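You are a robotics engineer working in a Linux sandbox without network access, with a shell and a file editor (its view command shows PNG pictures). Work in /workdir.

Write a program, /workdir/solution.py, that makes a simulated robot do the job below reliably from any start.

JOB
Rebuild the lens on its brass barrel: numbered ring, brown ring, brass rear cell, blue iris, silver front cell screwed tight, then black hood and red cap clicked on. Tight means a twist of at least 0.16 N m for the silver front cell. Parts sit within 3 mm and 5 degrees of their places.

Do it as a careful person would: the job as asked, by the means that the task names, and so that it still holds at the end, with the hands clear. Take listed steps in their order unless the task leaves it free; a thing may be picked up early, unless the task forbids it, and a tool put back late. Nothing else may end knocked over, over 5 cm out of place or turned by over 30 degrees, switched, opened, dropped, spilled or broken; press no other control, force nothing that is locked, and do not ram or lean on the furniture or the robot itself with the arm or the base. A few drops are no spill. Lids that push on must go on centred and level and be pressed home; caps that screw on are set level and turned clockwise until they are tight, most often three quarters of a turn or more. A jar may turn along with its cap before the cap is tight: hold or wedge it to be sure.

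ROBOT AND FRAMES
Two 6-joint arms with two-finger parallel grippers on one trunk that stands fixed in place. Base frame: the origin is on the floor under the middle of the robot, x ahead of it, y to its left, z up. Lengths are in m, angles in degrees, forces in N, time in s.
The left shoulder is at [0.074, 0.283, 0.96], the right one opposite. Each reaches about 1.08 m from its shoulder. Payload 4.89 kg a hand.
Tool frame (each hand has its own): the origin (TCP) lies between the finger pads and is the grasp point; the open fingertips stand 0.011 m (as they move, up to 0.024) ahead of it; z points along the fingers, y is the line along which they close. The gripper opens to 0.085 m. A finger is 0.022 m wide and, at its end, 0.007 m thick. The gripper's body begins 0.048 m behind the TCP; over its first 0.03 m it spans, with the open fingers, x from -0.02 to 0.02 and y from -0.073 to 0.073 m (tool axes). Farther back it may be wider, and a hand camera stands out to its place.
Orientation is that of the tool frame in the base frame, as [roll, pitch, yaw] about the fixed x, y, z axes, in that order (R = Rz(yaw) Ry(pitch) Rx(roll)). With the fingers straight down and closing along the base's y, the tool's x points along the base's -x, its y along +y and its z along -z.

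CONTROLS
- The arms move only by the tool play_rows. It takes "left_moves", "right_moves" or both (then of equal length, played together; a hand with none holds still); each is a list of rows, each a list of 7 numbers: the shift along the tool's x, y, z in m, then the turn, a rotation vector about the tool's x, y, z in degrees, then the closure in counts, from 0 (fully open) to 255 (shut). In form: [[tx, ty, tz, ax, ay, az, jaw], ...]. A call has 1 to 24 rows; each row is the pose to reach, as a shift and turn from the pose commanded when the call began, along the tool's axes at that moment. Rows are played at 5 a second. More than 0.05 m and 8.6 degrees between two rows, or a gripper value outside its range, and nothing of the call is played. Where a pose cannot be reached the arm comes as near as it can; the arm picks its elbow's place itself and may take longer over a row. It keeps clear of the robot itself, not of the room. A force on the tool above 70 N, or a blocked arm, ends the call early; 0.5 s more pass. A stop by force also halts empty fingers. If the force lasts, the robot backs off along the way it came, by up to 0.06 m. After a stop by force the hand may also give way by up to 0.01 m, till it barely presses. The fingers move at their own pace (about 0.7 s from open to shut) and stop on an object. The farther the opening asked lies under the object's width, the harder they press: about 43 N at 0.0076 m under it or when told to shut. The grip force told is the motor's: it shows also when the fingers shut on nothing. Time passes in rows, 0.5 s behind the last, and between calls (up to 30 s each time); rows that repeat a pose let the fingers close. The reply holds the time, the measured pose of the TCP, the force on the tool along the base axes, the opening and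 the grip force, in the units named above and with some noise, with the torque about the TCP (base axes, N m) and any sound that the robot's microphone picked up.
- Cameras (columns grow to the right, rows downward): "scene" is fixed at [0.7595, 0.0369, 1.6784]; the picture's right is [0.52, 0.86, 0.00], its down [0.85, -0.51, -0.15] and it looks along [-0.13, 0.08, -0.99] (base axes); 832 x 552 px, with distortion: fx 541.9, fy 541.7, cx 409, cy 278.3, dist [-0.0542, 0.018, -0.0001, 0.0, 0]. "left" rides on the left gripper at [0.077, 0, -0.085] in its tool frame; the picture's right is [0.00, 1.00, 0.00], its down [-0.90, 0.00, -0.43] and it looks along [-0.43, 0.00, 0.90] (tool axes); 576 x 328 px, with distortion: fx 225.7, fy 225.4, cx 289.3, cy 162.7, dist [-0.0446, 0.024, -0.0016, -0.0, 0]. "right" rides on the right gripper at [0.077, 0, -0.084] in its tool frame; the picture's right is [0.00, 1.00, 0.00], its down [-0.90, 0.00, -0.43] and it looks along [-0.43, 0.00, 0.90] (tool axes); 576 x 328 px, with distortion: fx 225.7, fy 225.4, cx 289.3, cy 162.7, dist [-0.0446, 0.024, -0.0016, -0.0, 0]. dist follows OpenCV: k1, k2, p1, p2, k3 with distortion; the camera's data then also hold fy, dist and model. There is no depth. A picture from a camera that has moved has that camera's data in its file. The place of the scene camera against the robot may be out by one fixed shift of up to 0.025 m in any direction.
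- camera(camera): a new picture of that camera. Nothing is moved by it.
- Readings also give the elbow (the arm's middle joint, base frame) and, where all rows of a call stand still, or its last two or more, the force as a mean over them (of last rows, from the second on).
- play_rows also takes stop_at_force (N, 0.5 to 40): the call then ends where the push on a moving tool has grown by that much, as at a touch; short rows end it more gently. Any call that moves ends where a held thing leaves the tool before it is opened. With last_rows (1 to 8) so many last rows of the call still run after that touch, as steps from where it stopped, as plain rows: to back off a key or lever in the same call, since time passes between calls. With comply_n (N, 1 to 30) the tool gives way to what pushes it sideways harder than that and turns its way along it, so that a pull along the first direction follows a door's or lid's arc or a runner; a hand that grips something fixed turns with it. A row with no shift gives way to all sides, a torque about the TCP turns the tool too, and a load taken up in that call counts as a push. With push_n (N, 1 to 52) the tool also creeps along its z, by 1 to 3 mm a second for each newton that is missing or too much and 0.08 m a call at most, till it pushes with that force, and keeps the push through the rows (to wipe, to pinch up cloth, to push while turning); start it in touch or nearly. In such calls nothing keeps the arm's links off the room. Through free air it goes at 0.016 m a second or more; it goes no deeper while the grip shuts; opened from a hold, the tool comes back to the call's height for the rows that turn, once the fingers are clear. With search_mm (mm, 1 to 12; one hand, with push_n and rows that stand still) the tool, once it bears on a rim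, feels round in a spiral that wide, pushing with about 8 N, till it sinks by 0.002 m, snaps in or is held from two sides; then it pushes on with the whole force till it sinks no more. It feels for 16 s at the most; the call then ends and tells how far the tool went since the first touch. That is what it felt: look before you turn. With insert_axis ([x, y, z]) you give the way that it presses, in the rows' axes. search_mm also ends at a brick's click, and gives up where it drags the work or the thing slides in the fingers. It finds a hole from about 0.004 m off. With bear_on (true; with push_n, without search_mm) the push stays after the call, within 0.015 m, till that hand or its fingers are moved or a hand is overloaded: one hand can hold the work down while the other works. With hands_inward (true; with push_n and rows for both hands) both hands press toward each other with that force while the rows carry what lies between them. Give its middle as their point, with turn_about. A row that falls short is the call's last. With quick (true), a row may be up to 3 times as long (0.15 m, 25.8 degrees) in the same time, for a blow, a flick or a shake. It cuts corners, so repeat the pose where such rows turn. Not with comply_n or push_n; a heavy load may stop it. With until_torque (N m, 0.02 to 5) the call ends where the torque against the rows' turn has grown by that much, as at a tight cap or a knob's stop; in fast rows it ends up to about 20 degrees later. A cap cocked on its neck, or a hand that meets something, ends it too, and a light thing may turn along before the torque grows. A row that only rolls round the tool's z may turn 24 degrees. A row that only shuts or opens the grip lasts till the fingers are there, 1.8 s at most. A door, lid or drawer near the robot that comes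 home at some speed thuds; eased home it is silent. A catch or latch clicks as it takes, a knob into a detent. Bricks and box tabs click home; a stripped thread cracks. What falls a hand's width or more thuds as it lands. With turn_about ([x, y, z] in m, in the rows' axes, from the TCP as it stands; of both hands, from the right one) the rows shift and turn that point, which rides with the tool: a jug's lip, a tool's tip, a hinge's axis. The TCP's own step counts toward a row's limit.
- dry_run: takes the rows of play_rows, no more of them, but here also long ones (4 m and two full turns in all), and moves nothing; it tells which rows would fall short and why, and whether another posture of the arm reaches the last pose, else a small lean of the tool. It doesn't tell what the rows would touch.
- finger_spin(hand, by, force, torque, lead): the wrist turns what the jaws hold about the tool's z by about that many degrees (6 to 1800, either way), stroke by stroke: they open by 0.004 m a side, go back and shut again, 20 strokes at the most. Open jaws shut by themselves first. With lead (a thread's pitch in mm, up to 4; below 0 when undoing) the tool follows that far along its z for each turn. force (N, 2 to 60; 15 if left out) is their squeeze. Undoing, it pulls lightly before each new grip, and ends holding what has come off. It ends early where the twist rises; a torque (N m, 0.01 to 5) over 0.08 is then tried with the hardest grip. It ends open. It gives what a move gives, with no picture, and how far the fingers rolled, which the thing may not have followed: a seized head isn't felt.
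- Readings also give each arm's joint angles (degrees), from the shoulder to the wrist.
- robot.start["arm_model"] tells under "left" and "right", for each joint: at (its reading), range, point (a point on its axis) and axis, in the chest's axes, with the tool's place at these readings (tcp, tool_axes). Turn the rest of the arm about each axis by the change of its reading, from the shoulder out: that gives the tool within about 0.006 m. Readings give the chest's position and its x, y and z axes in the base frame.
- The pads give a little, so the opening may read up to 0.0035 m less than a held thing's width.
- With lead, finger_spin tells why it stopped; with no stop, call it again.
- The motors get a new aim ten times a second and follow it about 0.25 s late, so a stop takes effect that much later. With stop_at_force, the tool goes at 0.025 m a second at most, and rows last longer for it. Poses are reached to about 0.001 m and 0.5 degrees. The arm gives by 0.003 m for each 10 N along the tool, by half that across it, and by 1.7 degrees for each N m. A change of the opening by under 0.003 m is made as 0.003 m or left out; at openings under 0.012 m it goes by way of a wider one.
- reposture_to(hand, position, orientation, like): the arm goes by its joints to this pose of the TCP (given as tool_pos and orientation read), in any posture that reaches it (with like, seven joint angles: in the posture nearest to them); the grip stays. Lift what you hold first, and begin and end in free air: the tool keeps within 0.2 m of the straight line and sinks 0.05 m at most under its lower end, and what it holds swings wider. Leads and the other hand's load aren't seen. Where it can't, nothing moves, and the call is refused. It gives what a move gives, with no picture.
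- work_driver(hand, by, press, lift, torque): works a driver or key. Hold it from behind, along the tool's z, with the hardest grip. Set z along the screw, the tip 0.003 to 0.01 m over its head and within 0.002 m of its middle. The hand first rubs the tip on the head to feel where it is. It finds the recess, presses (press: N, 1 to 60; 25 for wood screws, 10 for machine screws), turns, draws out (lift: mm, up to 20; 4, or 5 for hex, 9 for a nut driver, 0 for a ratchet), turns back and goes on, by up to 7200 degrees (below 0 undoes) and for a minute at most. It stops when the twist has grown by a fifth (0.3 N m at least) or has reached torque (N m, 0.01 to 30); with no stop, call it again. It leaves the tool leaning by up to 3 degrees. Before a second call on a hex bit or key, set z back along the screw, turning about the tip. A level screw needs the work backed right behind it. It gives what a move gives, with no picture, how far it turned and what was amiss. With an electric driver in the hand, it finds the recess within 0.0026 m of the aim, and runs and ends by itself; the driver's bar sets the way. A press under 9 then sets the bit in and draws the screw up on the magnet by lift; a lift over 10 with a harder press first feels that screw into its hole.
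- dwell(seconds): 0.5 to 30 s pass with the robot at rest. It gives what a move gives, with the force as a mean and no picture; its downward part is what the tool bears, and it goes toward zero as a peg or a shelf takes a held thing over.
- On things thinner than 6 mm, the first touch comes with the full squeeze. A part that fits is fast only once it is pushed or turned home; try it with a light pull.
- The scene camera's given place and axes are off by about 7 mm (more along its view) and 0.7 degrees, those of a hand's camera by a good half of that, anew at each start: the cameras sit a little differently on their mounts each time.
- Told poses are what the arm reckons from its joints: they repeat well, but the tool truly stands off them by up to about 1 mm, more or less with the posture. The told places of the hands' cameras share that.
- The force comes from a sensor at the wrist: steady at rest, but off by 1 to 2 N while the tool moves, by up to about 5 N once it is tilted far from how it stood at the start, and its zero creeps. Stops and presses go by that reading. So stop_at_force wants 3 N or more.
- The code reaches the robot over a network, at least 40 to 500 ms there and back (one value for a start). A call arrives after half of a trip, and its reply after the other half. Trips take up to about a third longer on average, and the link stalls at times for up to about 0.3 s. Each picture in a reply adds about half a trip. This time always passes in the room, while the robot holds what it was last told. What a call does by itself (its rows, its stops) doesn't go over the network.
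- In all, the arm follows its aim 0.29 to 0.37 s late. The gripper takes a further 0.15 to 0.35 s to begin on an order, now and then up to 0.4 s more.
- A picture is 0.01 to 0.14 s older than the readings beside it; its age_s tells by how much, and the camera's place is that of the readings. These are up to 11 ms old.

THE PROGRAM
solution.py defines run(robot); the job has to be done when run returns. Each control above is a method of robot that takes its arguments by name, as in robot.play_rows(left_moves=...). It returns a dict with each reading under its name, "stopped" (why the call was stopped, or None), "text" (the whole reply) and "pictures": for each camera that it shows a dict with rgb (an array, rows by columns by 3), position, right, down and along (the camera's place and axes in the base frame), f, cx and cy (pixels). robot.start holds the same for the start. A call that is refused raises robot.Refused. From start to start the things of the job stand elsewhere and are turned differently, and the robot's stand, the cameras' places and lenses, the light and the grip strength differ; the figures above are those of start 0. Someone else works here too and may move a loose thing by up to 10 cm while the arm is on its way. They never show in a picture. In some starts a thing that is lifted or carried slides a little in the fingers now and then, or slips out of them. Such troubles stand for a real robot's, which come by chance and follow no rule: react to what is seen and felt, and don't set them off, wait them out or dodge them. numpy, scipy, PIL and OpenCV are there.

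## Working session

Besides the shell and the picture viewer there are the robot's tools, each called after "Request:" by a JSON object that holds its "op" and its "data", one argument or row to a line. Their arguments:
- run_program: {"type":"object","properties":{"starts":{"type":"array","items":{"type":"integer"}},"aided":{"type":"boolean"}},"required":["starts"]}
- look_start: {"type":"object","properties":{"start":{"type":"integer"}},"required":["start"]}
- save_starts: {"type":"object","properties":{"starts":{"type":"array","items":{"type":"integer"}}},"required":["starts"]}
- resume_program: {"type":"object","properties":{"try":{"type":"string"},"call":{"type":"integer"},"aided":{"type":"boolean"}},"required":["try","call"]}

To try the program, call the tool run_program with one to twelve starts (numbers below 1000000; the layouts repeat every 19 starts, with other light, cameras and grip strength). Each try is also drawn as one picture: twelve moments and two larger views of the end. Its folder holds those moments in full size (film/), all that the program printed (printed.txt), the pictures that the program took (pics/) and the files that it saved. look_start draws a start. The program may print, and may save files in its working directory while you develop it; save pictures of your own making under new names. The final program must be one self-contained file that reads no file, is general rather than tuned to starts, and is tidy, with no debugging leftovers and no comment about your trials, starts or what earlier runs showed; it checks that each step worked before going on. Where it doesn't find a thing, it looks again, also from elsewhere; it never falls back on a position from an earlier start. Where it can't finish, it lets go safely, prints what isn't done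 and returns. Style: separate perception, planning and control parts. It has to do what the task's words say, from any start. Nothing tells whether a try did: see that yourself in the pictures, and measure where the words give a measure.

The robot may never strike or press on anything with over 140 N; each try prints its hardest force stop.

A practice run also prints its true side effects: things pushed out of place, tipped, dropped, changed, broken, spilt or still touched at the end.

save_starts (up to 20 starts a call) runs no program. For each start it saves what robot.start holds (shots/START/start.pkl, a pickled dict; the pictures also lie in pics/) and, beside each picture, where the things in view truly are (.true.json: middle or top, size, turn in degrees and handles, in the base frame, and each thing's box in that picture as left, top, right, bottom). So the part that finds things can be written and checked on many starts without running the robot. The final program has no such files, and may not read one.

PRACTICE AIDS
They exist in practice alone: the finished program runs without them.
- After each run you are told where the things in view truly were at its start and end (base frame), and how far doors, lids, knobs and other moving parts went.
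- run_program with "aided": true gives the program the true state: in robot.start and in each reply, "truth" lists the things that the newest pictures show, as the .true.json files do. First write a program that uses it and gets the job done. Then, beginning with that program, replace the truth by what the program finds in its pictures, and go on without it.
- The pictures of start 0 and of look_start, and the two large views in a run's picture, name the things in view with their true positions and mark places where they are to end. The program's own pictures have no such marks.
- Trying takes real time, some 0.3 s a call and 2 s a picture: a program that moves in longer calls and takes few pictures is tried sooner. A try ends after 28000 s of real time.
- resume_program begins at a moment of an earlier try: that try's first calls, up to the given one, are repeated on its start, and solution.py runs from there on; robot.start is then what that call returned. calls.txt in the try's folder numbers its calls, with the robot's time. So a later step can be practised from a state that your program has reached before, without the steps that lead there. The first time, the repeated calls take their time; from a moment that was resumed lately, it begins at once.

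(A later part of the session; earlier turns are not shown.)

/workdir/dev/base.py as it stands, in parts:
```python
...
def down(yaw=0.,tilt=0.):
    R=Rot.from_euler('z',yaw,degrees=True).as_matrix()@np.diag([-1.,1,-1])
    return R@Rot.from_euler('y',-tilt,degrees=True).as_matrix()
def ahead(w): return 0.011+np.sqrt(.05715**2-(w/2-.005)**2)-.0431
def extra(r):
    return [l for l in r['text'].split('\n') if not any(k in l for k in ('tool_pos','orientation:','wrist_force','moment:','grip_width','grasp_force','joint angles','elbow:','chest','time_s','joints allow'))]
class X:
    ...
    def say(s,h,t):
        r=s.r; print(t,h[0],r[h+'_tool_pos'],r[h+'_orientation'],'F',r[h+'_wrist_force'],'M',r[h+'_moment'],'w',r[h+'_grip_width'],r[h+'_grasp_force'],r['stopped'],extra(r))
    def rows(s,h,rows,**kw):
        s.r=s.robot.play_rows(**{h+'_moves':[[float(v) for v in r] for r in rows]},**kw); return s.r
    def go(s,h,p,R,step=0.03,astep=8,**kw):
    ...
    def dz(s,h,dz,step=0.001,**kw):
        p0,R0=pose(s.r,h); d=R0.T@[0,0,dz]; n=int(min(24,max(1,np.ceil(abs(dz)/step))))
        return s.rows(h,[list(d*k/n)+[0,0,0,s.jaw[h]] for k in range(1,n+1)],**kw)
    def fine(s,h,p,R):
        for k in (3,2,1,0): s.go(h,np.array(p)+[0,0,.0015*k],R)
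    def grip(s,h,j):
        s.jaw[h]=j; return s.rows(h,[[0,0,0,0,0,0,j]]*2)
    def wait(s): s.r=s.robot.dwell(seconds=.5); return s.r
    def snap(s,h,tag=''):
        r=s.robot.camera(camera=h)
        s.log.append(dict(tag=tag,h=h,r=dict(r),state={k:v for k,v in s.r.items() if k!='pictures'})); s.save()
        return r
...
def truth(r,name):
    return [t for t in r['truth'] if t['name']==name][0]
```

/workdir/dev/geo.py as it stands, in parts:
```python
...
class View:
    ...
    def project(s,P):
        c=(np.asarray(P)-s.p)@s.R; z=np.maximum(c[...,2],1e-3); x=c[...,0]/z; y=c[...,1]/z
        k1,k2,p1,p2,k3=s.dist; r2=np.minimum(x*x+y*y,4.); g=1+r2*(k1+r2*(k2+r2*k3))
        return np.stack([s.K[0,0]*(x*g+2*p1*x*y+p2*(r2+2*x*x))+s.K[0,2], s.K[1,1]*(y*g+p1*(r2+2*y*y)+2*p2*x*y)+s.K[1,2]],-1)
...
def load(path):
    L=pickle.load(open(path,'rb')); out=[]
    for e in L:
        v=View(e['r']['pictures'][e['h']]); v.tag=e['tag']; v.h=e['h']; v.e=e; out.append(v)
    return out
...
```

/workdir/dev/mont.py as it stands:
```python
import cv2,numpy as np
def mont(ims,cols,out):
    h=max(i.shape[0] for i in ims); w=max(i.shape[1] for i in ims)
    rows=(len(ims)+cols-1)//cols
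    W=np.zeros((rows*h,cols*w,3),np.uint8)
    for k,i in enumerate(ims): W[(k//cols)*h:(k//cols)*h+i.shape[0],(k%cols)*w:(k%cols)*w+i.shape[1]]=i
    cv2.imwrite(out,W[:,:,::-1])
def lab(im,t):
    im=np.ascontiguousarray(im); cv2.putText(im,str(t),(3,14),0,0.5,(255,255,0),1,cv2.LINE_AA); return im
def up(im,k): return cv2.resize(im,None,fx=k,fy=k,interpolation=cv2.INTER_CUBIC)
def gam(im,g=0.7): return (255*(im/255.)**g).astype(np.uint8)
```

View /tmp/a.png

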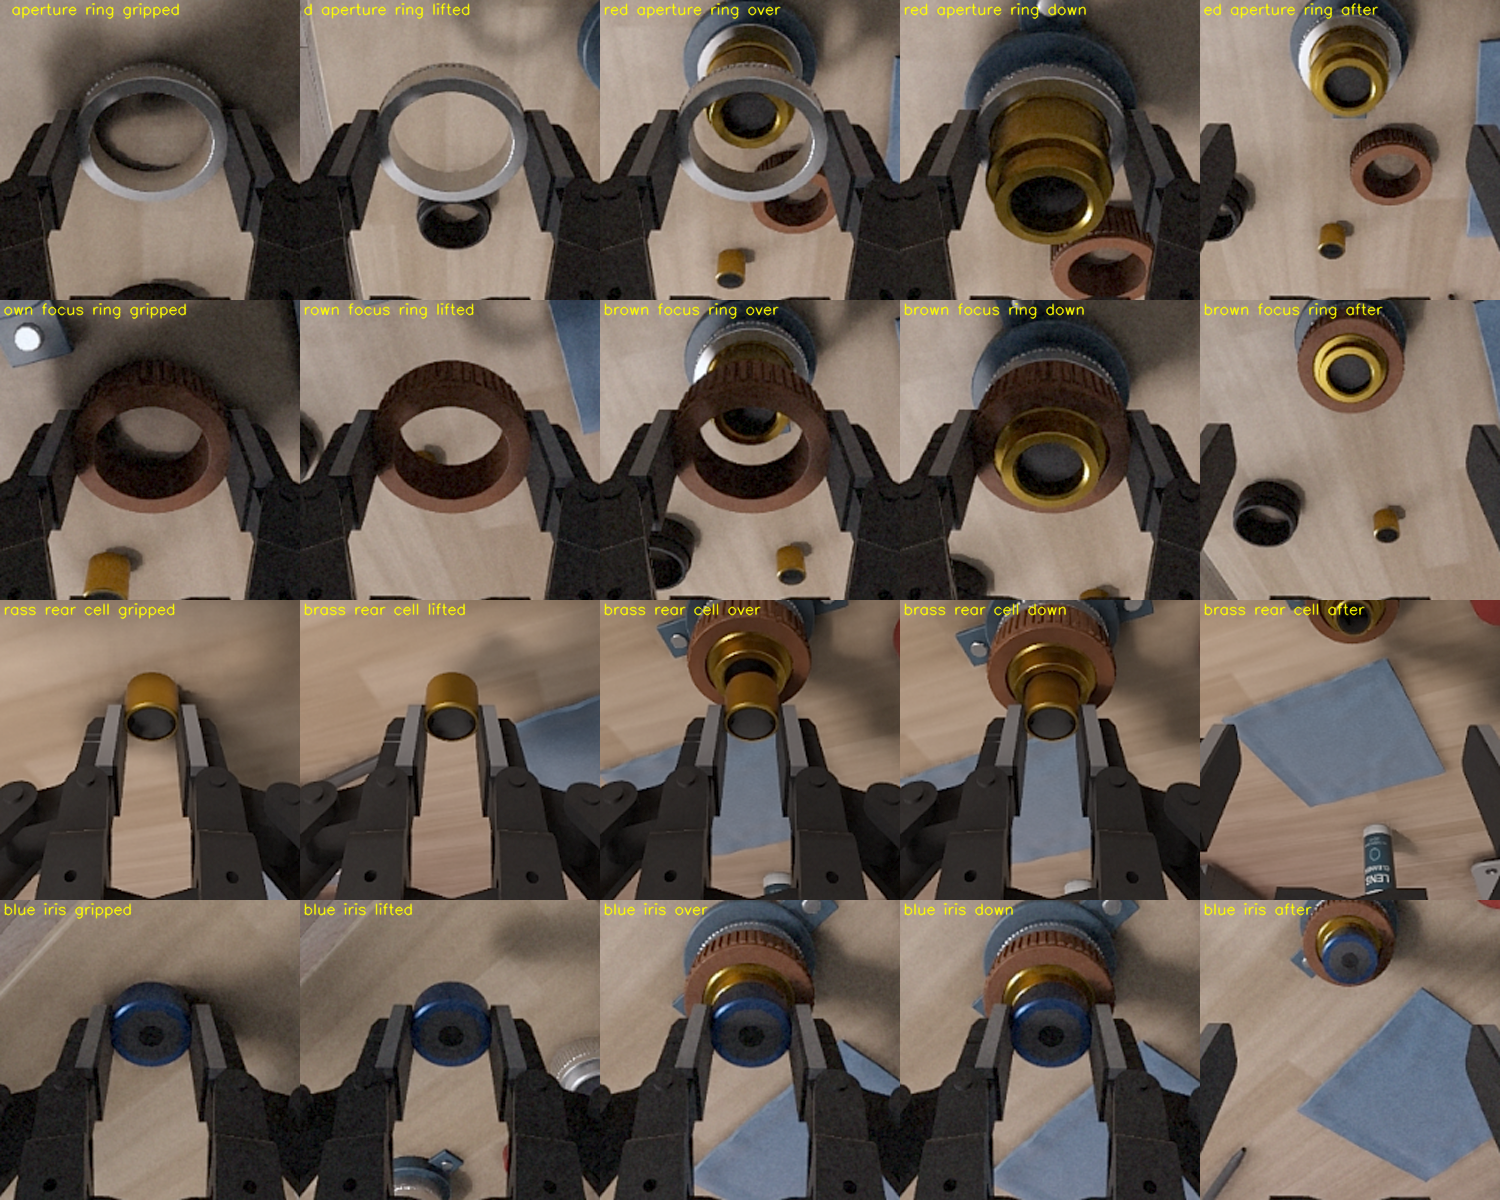

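```bash
cd /workdir; ls runs/004_start0/film; python3 - <<'EOF'
import sys; sys.path.insert(0,'dev')
from mont import *; from geo import *
V=load('runs/004_start0/log.pkl')
ims=[]
for v in V:
    t=[t for t in v.e['r']['truth'] if 'rear' in t['name']]
    print(v.tag,v.e['state']['time_s'],t and (t[0]['centre'],t[0]['tilt']))
    if v.tag in('brass rear cell down','brass rear cell after','blue iris lifted','blue iris over','blue iris above'):
        q=v.project(np.array([.7853,.1144,.80])); u,w=int(q[0])-50,int(q[1])-50
        if -100<w<328 and -100<u<576: ims.append(lab(gam(up(cv2.copyMakeBorder(v.rgb,100,100,100,100,0)[w+100:w+200,u+100:u+200],3)),v.tag))
mont(ims,6,'/tmp/a.png')
EOF
```

```text
00_0s.png
01_18s.png
02_35s.png
03_63s.png
04_78s.png
05_96s.png
06_110s.png
07_129s.png
08_147s.png
09_174s.png
10_196s.png
11_229s.png
numbered aperture ring above 78.4 ([0.898, -0.02, 0.749], 0)
numbered aperture ring above 79.8 ([0.898, -0.02, 0.749], 0)
numbered aperture ring around 85.1 ([0.898, -0.02, 0.749], 0)
numbered aperture ring gripped 88.8 ([0.898, -0.02, 0.749], 0)
numbered aperture ring lifted 91.6 ([0.898, -0.02, 0.749], 0)
numbered aperture ring over 97.3 ([0.898, -0.02, 0.749], 0)
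numbered aperture ring down 110.6 ([0.898, -0.02, 0.749], 0)
numbered aperture ring after 116.3 ([0.898, -0.02, 0.749], 0)
brown focus ring above 119.0 ([0.898, -0.02, 0.749], 0)
brown focus ring above 120.3 ([0.898, -0.02, 0.749], 0)
brown focus ring around 125.7 ([0.898, -0.02, 0.749], 0)
brown focus ring gripped 129.4 ([0.898, -0.02, 0.749], 0)
brown focus ring lifted 132.2 ([0.898, -0.02, 0.749], 0)
brown focus ring over 137.9 ([0.898, -0.02, 0.749], 0)
brown focus ring down 148.1 ([0.898, -0.02, 0.749], 0)
brown focus ring after 154.0 ([0.898, -0.02, 0.749], 0)
brass rear cell above 161.8 ([0.898, -0.02, 0.749], 0)
brass rear cell above 163.1 ([0.898, -0.02, 0.749], 0)
brass rear cell around 168.4 ([0.898, -0.02, 0.749], 0)
brass rear cell gripped 171.8 ([0.898, -0.02, 0.75], 0)
brass rear cell lifted 174.6 ([0.898, -0.02, 0.829], 0)
brass rear cell over 180.7 ([0.785, 0.115, 0.816], 1)
brass rear cell down 184.9 ([0.785, 0.114, 0.808], 1)
brass rear cell after 191.2 ([0.784, 0.113, 0.804], 13)
blue iris above 198.6 ([0.784, 0.113, 0.804], 13)
blue iris above 199.9 ([0.784, 0.113, 0.804], 13)
blue iris around 205.3 ([0.784, 0.113, 0.804], 13)
blue iris gripped 209.0 ([0.784, 0.113, 0.804], 13)
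blue iris lifted 211.8 ([0.784, 0.113, 0.804], 13)
blue iris over 218.7 ([0.784, 0.114, 0.802], 2)
blue iris down 221.8 ([0.784, 0.114, 0.802], 2)
blue iris after 227.9 ([0.784, 0.114, 0.801], 0)
```

View /workdir/runs/004_start0/film.png

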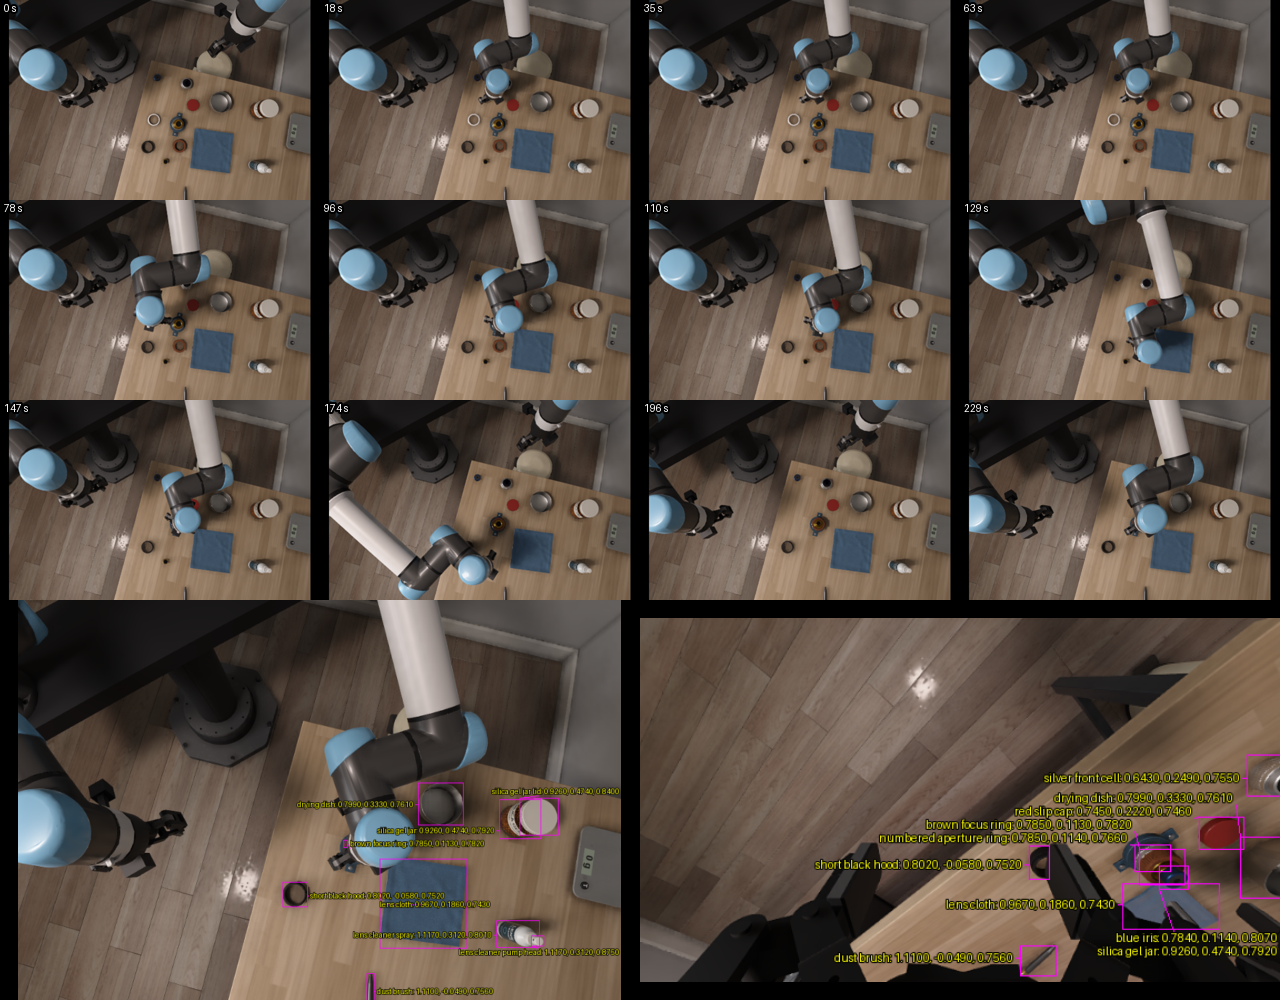

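```bash
cd /workdir; sed -i "s/'time_s','joints allow'/'time_s','joints allow','right_mean','stopped in'/" dev/base.py; sed -i "s/r\['stopped'\],extra(r))/(r['stopped'] or '')[:70],extra(r))/" dev/base.py; cat dev/base.py > solution.py; cat >> solution.py <<'EOF'
def run(robot):
    x=X(robot)
    h='left'
    B={'left':np.array([.7850,.1141])}
    n='silver front cell'; w=.052; low=.004
    R=down(0); c=np.array([.643,.249,.755])
    x.go(h,[c[0],c[1],.87],R)
    for k in range(2):
        c=np.array(truth(x.snap(h,n+' above'),n)['centre'])+[.0005,.0005,0]
        x.go(h,[c[0],c[1],.84-.02*k],R)
    z=.74+low+ahead(w)
    x.fine(h,[c[0],c[1],z],R); x.snap(h,n+' around')
    x.grip(h,255); x.wait(); x.say(h,n+' gripped'); x.snap(h,n+' gripped')
    lift=x.r[h+'_tool_pos'][2]-.74
    x.dz(h,.095,.02); x.wait(); x.say(h,'lifted'); x.snap(h,n+' lifted')
    R=down(80)
    x.go(h,[*B[h],.74+.095+lift],R); x.fine(h,[*B[h],.74+.08+lift],R); x.snap(h,n+' over')
    for k in range(5):
        x.dz(h,-.02,.001,stop_at_force=6); x.say(h,f"  down {x.r[h+'_tool_pos'][2]-lift-.74:.4f}")
        if x.r['stopped']: break
    x.wait(); x.say(h,f"  rest {x.r[h+'_tool_pos'][2]-lift-.74:.4f}"); print(truth(x.snap(h,n+' down'),n))
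    for k in range(4):
        x.rows(h,[[0,0,0,0,0,8*i,255] for i in range(1,6)],push_n=5,until_torque=0.1); x.say(h,f"  turn {x.r[h+'_tool_pos'][2]-lift-.74:.4f}")
        if x.r['stopped']: break
    print(truth(x.snap(h,n+' turned'),n))
    x.r=robot.finger_spin(hand=h,by=360,force=20,torque=0.25,lead=1.0); x.say(h,f"  spin {x.r[h+'_tool_pos'][2]-lift-.74:.4f}"); print(x.r.keys())
    print(truth(x.snap(h,n+' spun'),n))
EOF
```

```text
(no output)
```

Request:
{"op": "resume_program", "data": {
  "try": "004_start0",
  "call": 167,
  "aided": true
}}

```text
start 0: the program ran to its end; ended at 297 s after 33 calls; force stops 0; side effects: none; picture: runs/005_start0/film.png
truly, at the start (base frame, m): numbered aperture ring middle [0.711, 0.03, 0.746], turned -18.0 degrees; brown focus ring middle [0.872, 0.069, 0.75], turned -27.0 degrees; brass rear cell middle [0.898, -0.02, 0.749], turned -135.0 degrees; blue iris middle [0.546, 0.147, 0.747], turned -65.0 degrees; silver front cell middle [0.643, 0.249, 0.755], turned -147.0 degrees; short black hood middle [0.802, -0.058, 0.752], turned -38.0 degrees; red slip cap middle [0.745, 0.222, 0.746], turned -57.0 degrees; drying dish middle [0.799, 0.333, 0.761], turned -45.0 degrees; silica gel jar lid middle [0.926, 0.474, 0.84], turned -30.0 degrees; silica gel jar middle [0.926, 0.474, 0.792], turned -30.0 degrees
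truly, at the end (base frame, m): numbered aperture ring middle [0.785, 0.114, 0.766], turned -18.0 degrees; brown focus ring middle [0.785, 0.113, 0.782], turned -27.0 degrees; silver front cell middle [0.785, 0.113, 0.809], turned 133.0 degrees; short black hood middle [0.802, -0.058, 0.752], turned -38.0 degrees; red slip cap middle [0.745, 0.222, 0.746], turned -57.0 degrees; lens cloth middle [0.967, 0.186, 0.743], its own corners [[0.841, 0.173, 0.744], [0.979, 0.061, 0.743], [1.092, 0.199, 0.745], [0.953, 0.313, 0.743]], 100% lying open; drying dish middle [0.799, 0.333, 0.761], turned -45.0 degrees; lens cleaner spray middle [1.117, 0.312, 0.801], turned -45.0 degrees; silica gel jar lid middle [0.926, 0.474, 0.84], turned -30.0 degrees; silica gel jar middle [0.926, 0.474, 0.792], turned -30.0 degrees; lens cleaner pump head middle [1.117, 0.312, 0.875], slid to -0.0 (shut 0.0, open 0.005); dust brush middle [1.11, -0.049, 0.756], turned -33.0 degrees
truly, parts that move: lens cleaner pump head slides from 0 (shut) to 5 (open) mm: -0 at the start, -0 to -0 on the way, -0 at the end; grey filter case lid turns from 0 (shut) to 125 (open) degrees: -0 at the start, -0 to -0 on the way, -0 at the end
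silver front cell gripped l [0.644, 0.2491, 0.7653] [179.7, 0.2, -179.9] F [0.6, 0.6, 0.5] M [-0.07, 0.07, 0.02] w 0.0512 41.9  ['left_mean force: [0.89, 0.75, 0.34]']
lifted l [0.6438, 0.249, 0.8602] [179.7, 0.2, -179.9] F [0.6, 0.0, -1.3] M [0.0, 0.09, 0.0] w 0.0512 42.6  ['left_mean force: [0.53, -0.13, -1.32]']
  down 0.0595 l [0.7849, 0.1137, 0.8248] [179.9, -0.3, -99.8] F [0.5, -0.2, -0.3] M [0.02, 0.07, 0.03] w 0.0512 41.9  []
  down 0.0549 l [0.7852, 0.1142, 0.8202] [179.9, -0.2, -99.8] F [0.9, 0.3, 0.8] M [0.09, 0.19, 0.03] w 0.0512 42.5 stopped in row 6 (left hand): the force on the tool changed by as much []
  rest 0.0549 l [0.7852, 0.1142, 0.8202] [179.9, -0.2, -99.8] F [1.3, 0.3, 0.4] M [0.03, 0.2, 0.02] w 0.0512 42.3  ['left_mean force: [1.27, 0.19, 0.34]']
{'name': 'silver front cell', 'centre': [0.785, 0.113, 0.81], 'size': [0.052, 0.052, 0.03], 'yaw': -66.0, 'tilt': 0, 'foot_top_z': [0.795, 0.826]}
  turn 0.0548 l [0.7855, 0.114, 0.8201] [179.9, -0.1, -139.7] F [-0.6, 0.2, 5.4] M [0.1, 0.28, 0.06] w 0.0512 41.6  []
  turn 0.0547 l [0.7855, 0.1138, 0.82] [180.0, -0.1, -179.8] F [-0.4, -1.1, 4.6] M [0.05, 0.08, 0.06] w 0.0508 42.2  []
  turn 0.0545 l [0.7853, 0.1134, 0.8198] [-179.9, 0.2, 140.2] F [2.8, -1.5, 4.2] M [0.03, 0.23, 0.06] w 0.0508 42.0  []
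  turn 0.0544 l [0.7851, 0.1133, 0.8197] [-179.9, 0.2, 100.2] F [-0.9, -2.2, 4.0] M [0.18, 0.36, 0.05] w 0.0508 42.0  []
{'name': 'silver front cell', 'centre': [0.785, 0.113, 0.81], 'size': [0.052, 0.052, 0.03], 'yaw': 134.0, 'tilt': 0, 'foot_top_z': [0.795, 0.825]}
  spin 0.0541 l [0.7852, 0.1137, 0.8194] [-179.4, 0.2, 100.1] F [1.2, -0.3, -0.5] M [0.03, 0.18, 0.01] w 0.0644 0.1  ['left_mean force: [1.41, -0.25, -0.48]', 'fingers rolled: 360.0', 'strokes: 3']
dict_keys(['stopped', 'text', 'time_s', 'left_tool_pos', 'left_orientation', 'left_wrist_force', 'left_mean force', 'left_moment', 'left_grip_width', 'left_grasp_force', 'left_joint angles', 'left_elbow', 'right_tool_pos', 'right_orientation', 'right_wrist_force', 'right_mean force', 'right_moment', 'right_grip_width', 'right_grasp_force', 'right_joint angles', 'right_elbow', 'chest position', 'chest axes', 'fingers rolled', 'strokes', 'truth', 'pictures'])
{'name': 'silver front cell', 'centre': [0.785, 0.113, 0.809], 'size': [0.052, 0.052, 0.03], 'yaw': 133.0, 'tilt': 0, 'foot_top_z': [0.794, 0.824]}
```

```bash
cd /workdir; cat dev/base.py > solution.py; cat >> solution.py <<'EOF'
def run(robot):
    x=X(robot)
    h='left'; n='silver front cell'; lift=.0253
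    x.say(h,'begin')
    for k in range(5):
        x.r=robot.finger_spin(hand=h,by=360,force=20,torque=0.25,lead=1.0); x.say(h,f"  spin {x.r[h+'_tool_pos'][2]-lift-.74:.4f}")
        print(truth(x.snap(h,n+' spun'),n))
        if x.r['fingers rolled']<350: break
    x.jaw[h]=60
    x.rows(h,[[0,0,0,0,0,-20*i,60] for i in range(1,4)]); x.say(h,'back')
    x.grip(h,255); x.wait(); x.say(h,'grip')
    for k in range(10):
        x.rows(h,[[0,0,0,0,0,1.5*i,255] for i in range(1,3)]); x.say(h,"  turn"); print(truth(x.r,n)['yaw'])
EOF
```

```text
(no output)
```

Request:
{"op": "resume_program", "data": {
  "try": "005_start0",
  "call": 200,
  "aided": true
}}

```text
start 0: the program ran to its end; ended at 402 s after 19 calls; force stops 0; side effects: ol front is still touched; picture: runs/006_start0/film.png
truly, at the start (base frame, m): numbered aperture ring middle [0.711, 0.03, 0.746], turned -18.0 degrees; brown focus ring middle [0.872, 0.069, 0.75], turned -27.0 degrees; brass rear cell middle [0.898, -0.02, 0.749], turned -135.0 degrees; blue iris middle [0.546, 0.147, 0.747], turned -65.0 degrees; silver front cell middle [0.643, 0.249, 0.755], turned -147.0 degrees; short black hood middle [0.802, -0.058, 0.752], turned -38.0 degrees; red slip cap middle [0.745, 0.222, 0.746], turned -57.0 degrees; drying dish middle [0.799, 0.333, 0.761], turned -45.0 degrees; silica gel jar lid middle [0.926, 0.474, 0.84], turned -30.0 degrees; silica gel jar middle [0.926, 0.474, 0.792], turned -30.0 degrees
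truly, at the end (base frame, m): numbered aperture ring middle [0.785, 0.114, 0.766], turned -18.0 degrees; brown focus ring middle [0.785, 0.113, 0.782], turned -27.0 degrees; silver front cell middle [0.785, 0.113, 0.807], turned -66.0 degrees; short black hood middle [0.802, -0.058, 0.752], turned -38.0 degrees; red slip cap middle [0.745, 0.222, 0.746], turned -57.0 degrees; lens cloth middle [0.967, 0.186, 0.743], its own corners [[0.841, 0.173, 0.744], [0.979, 0.061, 0.743], [1.092, 0.199, 0.745], [0.953, 0.313, 0.743]], 100% lying open; drying dish middle [0.799, 0.333, 0.761], turned -45.0 degrees; lens cleaner spray middle [1.117, 0.312, 0.801], turned -45.0 degrees; silica gel jar lid middle [0.926, 0.474, 0.84], turned -30.0 degrees; silica gel jar middle [0.926, 0.474, 0.792], turned -30.0 degrees; lens cleaner pump head middle [1.117, 0.312, 0.875], slid to -0.0 (shut 0.0, open 0.005); dust brush middle [1.11, -0.049, 0.756], turned -33.0 degrees
truly, parts that move: lens cleaner pump head slides from 0 (shut) to 5 (open) mm: -0 at the start, -0 to -0 on the way, -0 at the end
  ['left_mean force: [1.06, -0.24, -0.08]', 'fingers rolled: 360.0', 'strokes: 3']
{'name': 'silver front cell', 'centre': [0.785, 0.113, 0.808], 'size': [0.052, 0.052, 0.03], 'yaw': 134.0, 'tilt': 0, 'foot_top_z': [0.793, 0.824]}
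  spin 0.0570 l [0.7854, 0.1141, 0.8223] [-178.2, -0.3, 100.6] F [0.6, -0.1, 0.1] M [0.02, 0.09, 0.02] w 0.0644 0.0  ['left_mean force: [0.42, 0.12, -0.4]', 'fingers rolled: 360.0', 'strokes: 3']
{'name': 'silver front cell', 'centre': [0.785, 0.113, 0.808], 'size': [0.052, 0.052, 0.03], 'yaw': 134.0, 'tilt': 0, 'foot_top_z': [0.793, 0.823]}
  spin 0.0571 l [0.7851, 0.1138, 0.8224] [-179.8, -1.6, 135.0] F [0.3, 0.0, -0.1] M [0.0, 0.04, 0.02] w 0.0644 0.1 the twist at the wrist rose to the torque asked for ['left_mean force: [0.44, -0.04, -0.11]', 'fingers rolled: 182.0', 'strokes: 3', 'stopped: the twist at the wrist rose to the torque asked for']
{'name': 'silver front cell', 'centre': [0.785, 0.113, 0.807], 'size': [0.052, 0.052, 0.03], 'yaw': -58.0, 'tilt': 0, 'foot_top_z': [0.792, 0.823]}
back l [0.7852, 0.1137, 0.8224] [178.7, -1.1, -165.0] F [1.0, -0.2, -0.6] M [0.03, 0.13, 0.02] w 0.0644 0.0  []
grip l [0.7853, 0.1133, 0.8225] [178.8, -1.2, -165.0] F [0.3, -0.2, -0.3] M [0.0, 0.03, 0.02] w 0.052 42.5  ['left_mean force: [0.28, -0.21, -0.29]']
  turn l [0.7852, 0.1133, 0.8225] [178.8, -1.2, -167.3] F [1.1, -0.4, -0.5] M [0.03, 0.16, 0.31] w 0.052 42.5  []
-60.0
  turn l [0.7852, 0.1133, 0.8225] [178.8, -1.1, -170.3] F [1.1, -0.1, -0.5] M [-0.04, 0.15, 0.32] w 0.052 42.2  []
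-63.0
  turn l [0.7852, 0.1132, 0.8225] [178.8, -1.1, -173.2] F [0.8, -0.2, 0.1] M [-0.01, 0.11, 0.32] w 0.052 42.4  []
-66.0
  turn l [0.7853, 0.1134, 0.8225] [179.2, -1.2, -175.3] F [0.7, 0.5, -0.1] M [-0.17, 0.07, 0.78] w 0.052 42.9  []
-66.0
  turn l [0.7855, 0.1134, 0.8224] [179.2, -1.4, -178.6] F [0.1, 0.3, -0.1] M [-0.2, -0.02, 0.66] w 0.052 42.1  []
-66.0
  turn l [0.7854, 0.1134, 0.8224] [179.4, -1.3, 177.9] F [0.8, -0.4, -0.4] M [-0.01, 0.1, 0.52] w 0.052 42.5  []
-66.0
  turn l [0.7854, 0.1134, 0.8224] [179.5, -1.3, 174.8] F [1.1, 0.3, -0.1] M [-0.08, 0.13, 0.28] w 0.0516 41.9  []
-66.0
  turn l [0.7852, 0.1134, 0.8225] [179.5, -1.3, 171.8] F [0.5, -0.4, -0.2] M [-0.21, 0.09, 0.33] w 0.0512 40.6  []
-66.0
  turn l [0.7854, 0.1134, 0.8225] [179.6, -1.2, 169.7] F [1.2, -0.2, -0.2] M [-0.08, 0.08, 0.81] w 0.0508 40.1  []
-66.0
  turn l [0.7855, 0.1134, 0.8224] [179.6, -1.5, 166.7] F [0.6, -0.2, -0.2] M [-0.03, 0.07, 1.01] w 0.0516 41.3  []
-66.0
```

```bash
cd /workdir; sed -i "s/'right_mean',/'right_mean','left_mean',/" dev/base.py; cat dev/base.py > solution.py; cat >> solution.py <<'EOF'
def run(robot):
    x=X(robot)
    h='left'
    B={'left':np.array([.7852,.1138])}
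    x.grip(h,0); x.dz(h,.06,.01); x.snap(h,'front after')
    for n,w,low,yaw,c,top in [('short black hood',.055,.003,-45,[.802,-.058],.082),('red slip cap',.056,.002,-45,[.745,.222],.095)]:
        R=down(yaw)
        x.go(h,[c[0],c[1],.88],R)
        for k in range(2):
            c=np.array(truth(x.snap(h,n+' above'),n)['centre'])+[.0005,.0005,0]
            x.go(h,[c[0],c[1],.84-.02*k],R)
        z=.74+low+ahead(w)
        x.fine(h,[c[0],c[1],z],R); x.snap(h,n+' around')
        x.grip(h,255); x.wait(); x.say(h,n+' gripped'); x.snap(h,n+' gripped')
        lift=x.r[h+'_tool_pos'][2]-.74
        Z=lambda: f"{x.r[h+'_tool_pos'][2]-lift-.74:.4f}"
        x.dz(h,top+.02,.02); x.wait(); x.snap(h,n+' lifted')
        x.go(h,[*B[h],.74+top+.02+lift],R); x.fine(h,[*B[h],.74+top+.005+lift],R); x.snap(h,n+' over')
        for k in range(5):
            x.dz(h,-.02,.001,stop_at_force=6); x.say(h,"  down "+Z())
            if x.r['stopped']: break
        t=truth(x.snap(h,n+' down'),n); print(t['centre'],t['tilt'],t['foot_top_z'])
        for f in (5,10,15,20,25,30,35,40,45):
            x.rows(h,[[0,0,0,0,0,0,255]]*5,push_n=f); x.say(h,f"  push {f} "+Z()); t=truth(x.r,n); print(t['centre'],t['tilt'],t['foot_top_z'])
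        x.wait(); x.say(h,'rest '+Z()); x.snap(h,n+' pushed')
        x.dz(h,.002,.001); x.say(h,'pull '+Z())
        x.grip(h,0); x.dz(h,.04,.01); print(truth(x.snap(h,n+' after'),n))
        x.go(h,[*B[h],.90],R)
EOF
```

```text
(no output)
```

Request:
{"op": "resume_program", "data": {
  "try": "006_start0",
  "call": 213,
  "aided": true
}}

```text
start 0: the program ran to its end; ended at 496 s after 83 calls; force stops 1, the hardest at 70 N; side effects: none; picture: runs/007_start0/film.png
truly, at the start (base frame, m): numbered aperture ring middle [0.711, 0.03, 0.746], turned -18.0 degrees; brown focus ring middle [0.872, 0.069, 0.75], turned -27.0 degrees; brass rear cell middle [0.898, -0.02, 0.749], turned -135.0 degrees; blue iris middle [0.546, 0.147, 0.747], turned -65.0 degrees; silver front cell middle [0.643, 0.249, 0.755], turned -147.0 degrees; short black hood middle [0.802, -0.058, 0.752], turned -38.0 degrees; red slip cap middle [0.745, 0.222, 0.746], turned -57.0 degrees; drying dish middle [0.799, 0.333, 0.761], turned -45.0 degrees; silica gel jar lid middle [0.926, 0.474, 0.84], turned -30.0 degrees; silica gel jar middle [0.926, 0.474, 0.792], turned -30.0 degrees
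truly, at the end (base frame, m): numbered aperture ring middle [0.785, 0.114, 0.766], turned -18.0 degrees; brown focus ring middle [0.785, 0.113, 0.782], turned -27.0 degrees; silver front cell middle [0.785, 0.113, 0.807], turned -66.0 degrees; short black hood middle [0.785, 0.113, 0.826], turned -34.0 degrees; red slip cap middle [0.785, 0.113, 0.836], turned -56.0 degrees; lens cloth middle [0.967, 0.186, 0.743], its own corners [[0.841, 0.173, 0.744], [0.979, 0.061, 0.743], [1.092, 0.199, 0.745], [0.953, 0.313, 0.743]], 100% lying open; drying dish middle [0.799, 0.333, 0.761], turned -45.0 degrees; lens cleaner pump head middle [1.117, 0.312, 0.875], slid to -0.0 (shut 0.0, open 0.005); silica gel jar lid middle [0.926, 0.474, 0.84], turned -30.0 degrees; lens cleaner spray middle [1.117, 0.312, 0.801], turned -45.0 degrees; silica gel jar middle [0.926, 0.474, 0.792], turned -30.0 degrees; dust brush middle [1.11, -0.049, 0.756], turned -33.0 degrees
truly, parts that move: lens cleaner pump head slides from 0 (shut) to 5 (open) mm: -0 at the start, -0 to -0 on the way, -0 at the end
1136, 0.8617] [179.7, 0.1, 135.4] F [0.5, 0.1, 1.1] M [-0.03, 0.11, 0.01] w 0.0549 39.4 stopped in row 6 (left hand): the force on the tool changed by as much ['stops so far: 1, the hardest at 70 N']
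[0.785, 0.114, 0.838] 0 [0.832, 0.844]
  push 5 0.0990 l [0.7855, 0.1135, 0.8616] [179.7, 0.1, 135.4] F [0.5, 0.1, 4.6] M [-0.03, 0.16, 0.01] w 0.0549 39.3  ['stops so far: 1, the hardest at 70 N']
[0.785, 0.113, 0.838] 0 [0.832, 0.844]
  push 10 0.0989 l [0.7856, 0.1134, 0.8615] [179.7, 0.1, 135.4] F [-1.2, 0.6, 9.8] M [-0.05, 0.16, 0.02] w 0.0549 38.6  ['stops so far: 1, the hardest at 70 N']
[0.785, 0.113, 0.837] 0 [0.832, 0.843]
  push 15 0.0988 l [0.7855, 0.1134, 0.8614] [179.7, 0.2, 135.4] F [-0.3, -0.1, 13.4] M [0.0, 0.22, 0.01] w 0.0549 39.0  ['stops so far: 1, the hardest at 70 N']
[0.785, 0.113, 0.837] 0 [0.831, 0.843]
  push 20 0.0987 l [0.7856, 0.1134, 0.8613] [179.6, 0.3, 135.4] F [-1.8, 0.4, 19.0] M [0.02, 0.24, 0.01] w 0.0549 39.2  ['stops so far: 1, the hardest at 70 N']
[0.785, 0.113, 0.837] 1 [0.831, 0.843]
  push 25 0.0974 l [0.7851, 0.1135, 0.86] [179.8, 0.2, 135.4] F [-4.9, 1.4, 24.5] M [0.1, 0.39, 0.02] w 0.0549 39.4  ['heard: snap', 'stops so far: 1, the hardest at 70 N']
[0.785, 0.113, 0.836] 0 [0.831, 0.842]
  push 30 0.0974 l [0.7851, 0.1135, 0.86] [179.8, 0.2, 135.4] F [-6.4, 2.3, 30.3] M [0.05, 0.46, 0.02] w 0.0549 39.1  ['stops so far: 1, the hardest at 70 N']
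[0.785, 0.113, 0.836] 0 [0.831, 0.842]
  push 35 0.0973 l [0.7851, 0.1135, 0.8599] [179.8, 0.2, 135.4] F [-7.3, 2.8, 34.0] M [0.05, 0.5, 0.0] w 0.0549 39.5  ['stops so far: 1, the hardest at 70 N']
[0.785, 0.113, 0.836] 0 [0.83, 0.842]
  push 40 0.0973 l [0.785, 0.1135, 0.8599] [179.8, 0.3, 135.3] F [-9.0, 3.2, 39.6] M [0.07, 0.53, -0.03] w 0.0549 39.2  ['stops so far: 1, the hardest at 70 N']
[0.785, 0.113, 0.836] 0 [0.83, 0.842]
  push 45 0.0973 l [0.785, 0.1136, 0.8599] [179.8, 0.4, 135.3] F [-10.6, 4.0, 45.0] M [0.06, 0.59, -0.03] w 0.0549 39.7  ['stops so far: 1, the hardest at 70 N']
[0.785, 0.113, 0.836] 0 [0.83, 0.842]
rest 0.0973 l [0.785, 0.1136, 0.8599] [179.8, 0.4, 135.3] F [-10.7, 4.0, 44.9] M [0.04, 0.57, -0.04] w 0.0549 39.2  ['stops so far: 1, the hardest at 70 N']
pull 0.0973 l [0.785, 0.1136, 0.8599] [179.8, 0.4, 135.3] F [-9.4, 3.5, 41.4] M [0.06, 0.57, -0.03] w 0.0549 39.6  ['stops so far: 1, the hardest at 70 N']
{'name': 'red slip cap', 'centre': [0.785, 0.113, 0.836], 'size': [0.056, 0.056, 0.012], 'yaw': -56.0, 'tilt': 0, 'foot_top_z': [0.831, 0.842]}
```

```bash
cd /workdir; sed -e "s/'stops so far[^]]*//" runs/007_start0/printed.txt | cut -c1-190 | head -32; python3 - <<'EOF'
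import sys; sys.path.insert(0,'dev')
from mont import *; from geo import *
V=load('runs/005_start0/log.pkl')+load('runs/007_start0/log.pkl')
V=[v for v in V if v.tag.split()[-1] in('gripped','lifted','over','pushed','after','down') and v.tag!='silver front cell turned']
ims=[lab(gam(up(v.rgb[(40 if 'after' in v.tag else 120):,200:380][:170],1.5)),v.tag[-22:]) for v in V]
mont(ims,6,'/tmp/a.png')
EOF
```

```text
short black hood gripped l [0.8026, -0.0581, 0.7639] [179.9, -0.1, 135.1] F [0.8, -0.3, 0.0] M [0.04, 0.14, 0.02] w 0.0543 42.2  []
  down 0.0751 l [0.7855, 0.1132, 0.839] [179.9, 0.0, 135.1] F [0.6, -0.9, 0.7] M [0.1, 0.04, 0.03] w 0.054 41.2 stopped in row 18 (left hand): the force on the tool changed by as muc []
[0.785, 0.114, 0.828] 0 [0.816, 0.84]
  push 5 0.0750 l [0.7857, 0.1131, 0.8389] [179.9, 0.0, 135.1] F [0.1, -0.7, 5.5] M [0.1, 0.1, 0.03] w 0.054 41.1  []
[0.785, 0.113, 0.828] 0 [0.816, 0.84]
  push 10 0.0749 l [0.786, 0.113, 0.8388] [179.9, 0.0, 135.1] F [-1.2, 0.0, 9.4] M [0.08, 0.09, 0.03] w 0.054 41.2  []
[0.785, 0.113, 0.828] 0 [0.816, 0.84]
  push 15 0.0749 l [0.786, 0.1132, 0.8388] [-179.9, 0.3, 135.1] F [-0.6, -0.7, 14.8] M [0.2, 0.11, 0.03] w 0.054 41.2  []
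[0.785, 0.113, 0.827] 0 [0.815, 0.84]
  push 20 0.0748 l [0.7859, 0.1131, 0.8387] [179.9, 0.5, 135.1] F [-1.3, -0.2, 19.0] M [0.11, 0.17, 0.03] w 0.054 40.6  []
[0.785, 0.113, 0.827] 0 [0.815, 0.839]
  push 25 0.0746 l [0.7859, 0.1131, 0.8385] [179.9, 0.6, 135.1] F [-2.5, 0.4, 24.5] M [0.07, 0.15, 0.03] w 0.054 40.8  []
[0.785, 0.113, 0.827] 0 [0.815, 0.839]
  push 30 0.0719 l [0.7858, 0.1133, 0.8358] [179.9, 0.5, 134.9] F [-5.9, 1.5, 27.6] M [0.16, 0.24, -0.05] w 0.054 41.6  ['heard: snap']
[0.785, 0.113, 0.826] 0 [0.814, 0.838]
  push 35 0.0691 l [0.7858, 0.1127, 0.833] [179.9, 0.7, 134.9] F [-4.3, 0.8, 31.7] M [0.07, 0.25, -0.05] w 0.054 41.7  []
[0.785, 0.113, 0.826] 0 [0.814, 0.838]
  push 40 0.0608 l [0.7867, 0.1118, 0.8247] [179.8, 0.8, 134.9] F [-2.2, -1.1, 30.7] M [0.07, 0.18, -0.04] w 0.054 40.4  []
[0.785, 0.113, 0.826] 0 [0.814, 0.838]
  push 45 0.0481 l [0.7866, 0.1117, 0.812] [-180.0, 0.6, 134.9] F [-2.6, 1.5, 3.6] M [0.02, 0.07, 0.03] w 0.0532 38.2 stopped in row 5 (left hand): the force on the tool passed its limit a [
[0.785, 0.113, 0.827] 0 [0.815, 0.838]
rest 0.0481 l [0.7867, 0.1117, 0.812] [-180.0, 0.6, 134.9] F [-2.8, 1.4, 2.2] M [0.05, 0.08, 0.01] w 0.0532 37.8  []
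pull 0.0481 l [0.7867, 0.1117, 0.812] [-180.0, 0.6, 134.9] F [-1.6, 1.1, -1.7] M [0.03, 0.04, 0.01] w 0.0532 37.8  []
{'name': 'short black hood', 'centre': [0.785, 0.113, 0.826], 'size': [0.055, 0.055, 0.024], 'yaw': -34.0, 'tilt': 0, 'foot_top_z': [0.815, 0.838]}
red slip cap gripped l [0.7455, 0.2226, 0.7626] [-179.9, 0.2, 135.4] F [0.9, -0.9, 2.4] M [0.05, 0.13, 0.02] w 0.0553 42.6  []
  down 0.0991 l [0.7854, 0.1136, 0.8617] [179.7, 0.1, 135.4] F [0.5, 0.1, 1.1] M [-0.03, 0.11, 0.01] w 0.0549 39.4 stopped in row 6 (left hand): the force on the tool changed by as much []
[0.785, 0.114, 0.838] 0 [0.832, 0.844]
  push 5 0.0990 l [0.7855, 0.1135, 0.8616] [179.7, 0.1, 135.4] F [0.5, 0.1, 4.6] M [-0.03, 0.16, 0.01] w 0.0549 39.3  []
[0.785, 0.113, 0.838] 0 [0.832, 0.844]
  push 10 0.0989 l [0.7856, 0.1134, 0.8615] [179.7, 0.1, 135.4] F [-1.2, 0.6, 9.8] M [-0.05, 0.16, 0.02] w 0.0549 38.6  []
[0.785, 0.113, 0.837] 0 [0.832, 0.843]
  push 15 0.0988 l [0.7855, 0.1134, 0.8614] [179.7, 0.2, 135.4] F [-0.3, -0.1, 13.4] M [0.0, 0.22, 0.01] w 0.0549 39.0  []
```

View /tmp/a.png

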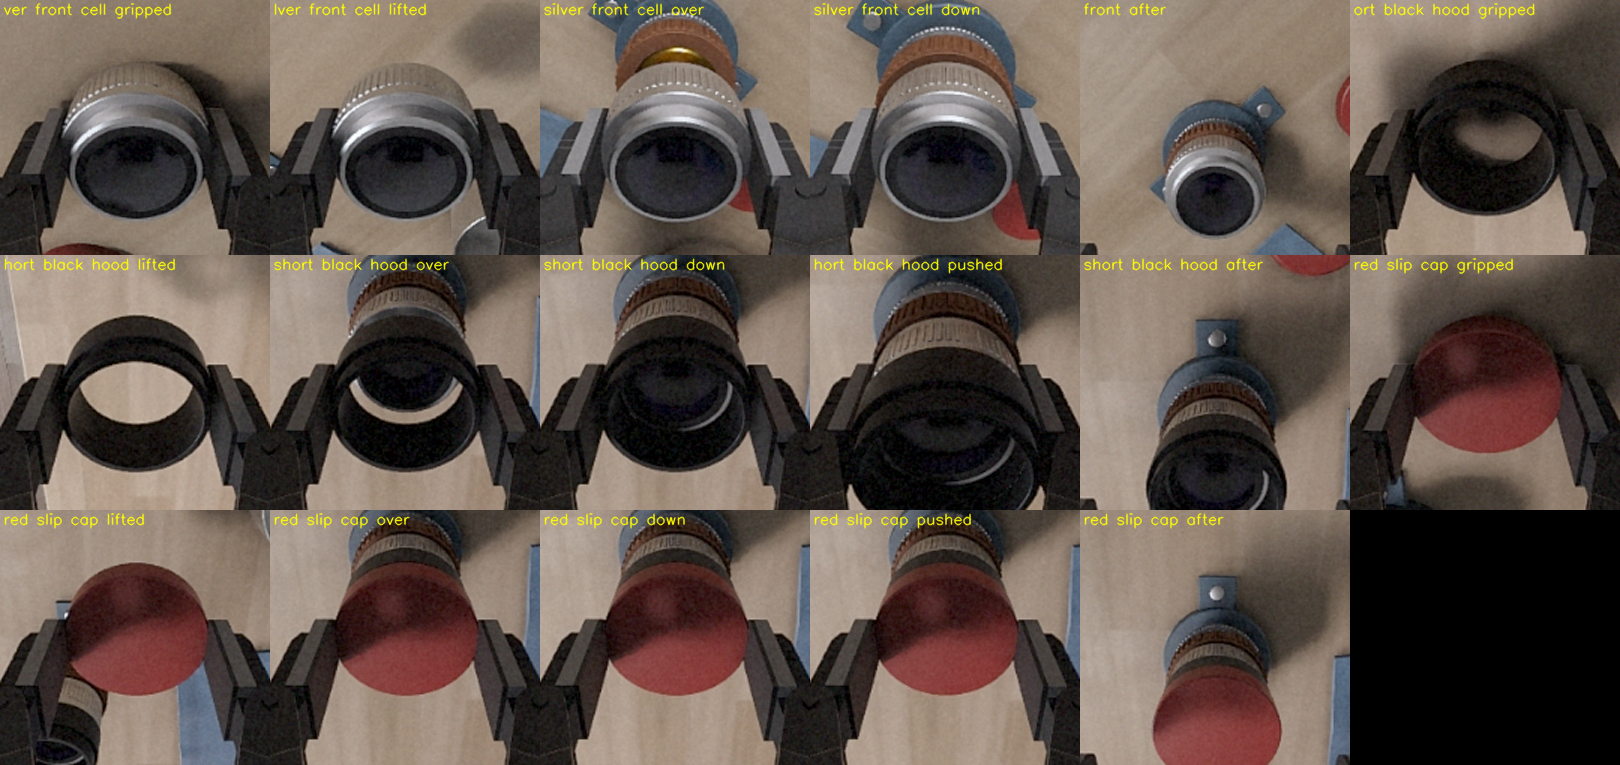

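Request:
{"op": "save_starts", "data": {
  "starts": [19,20,21,22,23,24,25,26,27,28,29,30,31,32,33,34,35,36,37,38]
}}

```text
shots/19: start.pkl, pics/000_scene.true.json, pics/000_right.true.json, pics/000_left.true.json
shots/20: start.pkl, pics/000_scene.true.json, pics/000_right.true.json, pics/000_left.true.json
shots/21: start.pkl, pics/000_scene.true.json, pics/000_right.true.json, pics/000_left.true.json
shots/22: start.pkl, pics/000_scene.true.json, pics/000_right.true.json, pics/000_left.true.json
shots/23: start.pkl, pics/000_scene.true.json, pics/000_right.true.json, pics/000_left.true.json
shots/24: start.pkl, pics/000_scene.true.json, pics/000_right.true.json, pics/000_left.true.json
shots/25: start.pkl, pics/000_scene.true.json, pics/000_right.true.json, pics/000_left.true.json
shots/26: start.pkl, pics/000_scene.true.json, pics/000_right.true.json, pics/000_left.true.json
shots/27: start.pkl, pics/000_scene.true.json, pics/000_right.true.json, pics/000_left.true.json
shots/28: start.pkl, pics/000_scene.true.json, pics/000_right.true.json, pics/000_left.true.json
shots/29: start.pkl, pics/000_scene.true.json, pics/000_right.true.json, pics/000_left.true.json
shots/30: start.pkl, pics/000_scene.true.json, pics/000_right.true.json, pics/000_left.true.json
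shots/31: start.pkl, pics/000_scene.true.json, pics/000_right.true.json, pics/000_left.true.json
shots/32: start.pkl, pics/000_scene.true.json, pics/000_right.true.json, pics/000_left.true.json
shots/33: start.pkl, pics/000_scene.true.json, pics/000_right.true.json, pics/000_left.true.json
shots/34: start.pkl, pics/000_scene.true.json, pics/000_right.true.json, pics/000_left.true.json
shots/35: start.pkl, pics/000_scene.true.json, pics/000_right.true.json, pics/000_left.true.json
shots/36: start.pkl, pics/000_scene.true.json, pics/000_right.true.json, pics/000_left.true.json
shots/37: start.pkl, pics/000_scene.true.json, pics/000_right.true.json, pics/000_left.true.json
shots/38: start.pkl, pics/000_scene.true.json, pics/000_right.true.json, pics/000_left.true.json
```

Request:
{"op": "save_starts", "data": {
  "starts": [39,40,41,42,43,44,45,46,47,48,49,50,51,52,53,54,55,56]
}}

```text
shots/39: start.pkl, pics/000_scene.true.json, pics/000_right.true.json, pics/000_left.true.json
shots/40: start.pkl, pics/000_scene.true.json, pics/000_right.true.json, pics/000_left.true.json
shots/41: start.pkl, pics/000_scene.true.json, pics/000_right.true.json, pics/000_left.true.json
shots/42: start.pkl, pics/000_scene.true.json, pics/000_right.true.json, pics/000_left.true.json
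shots/43: start.pkl, pics/000_scene.true.json, pics/000_right.true.json, pics/000_left.true.json
shots/44: start.pkl, pics/000_scene.true.json, pics/000_right.true.json, pics/000_left.true.json
shots/45: start.pkl, pics/000_scene.true.json, pics/000_right.true.json, pics/000_left.true.json
shots/46: start.pkl, pics/000_scene.true.json, pics/000_right.true.json, pics/000_left.true.json
shots/47: start.pkl, pics/000_scene.true.json, pics/000_right.true.json, pics/000_left.true.json
shots/48: start.pkl, pics/000_scene.true.json, pics/000_right.true.json, pics/000_left.true.json
shots/49: start.pkl, pics/000_scene.true.json, pics/000_right.true.json, pics/000_left.true.json
shots/50: start.pkl, pics/000_scene.true.json, pics/000_right.true.json, pics/000_left.true.json
shots/51: start.pkl, pics/000_scene.true.json, pics/000_right.true.json, pics/000_left.true.json
shots/52: start.pkl, pics/000_scene.true.json, pics/000_right.true.json, pics/000_left.true.json
shots/53: start.pkl, pics/000_scene.true.json, pics/000_right.true.json, pics/000_left.true.json
shots/54: start.pkl, pics/000_scene.true.json, pics/000_right.true.json, pics/000_left.true.json
shots/55: start.pkl, pics/000_scene.true.json, pics/000_right.true.json, pics/000_left.true.json
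shots/56: start.pkl, pics/000_scene.true.json, pics/000_right.true.json, pics/000_left.true.json
```

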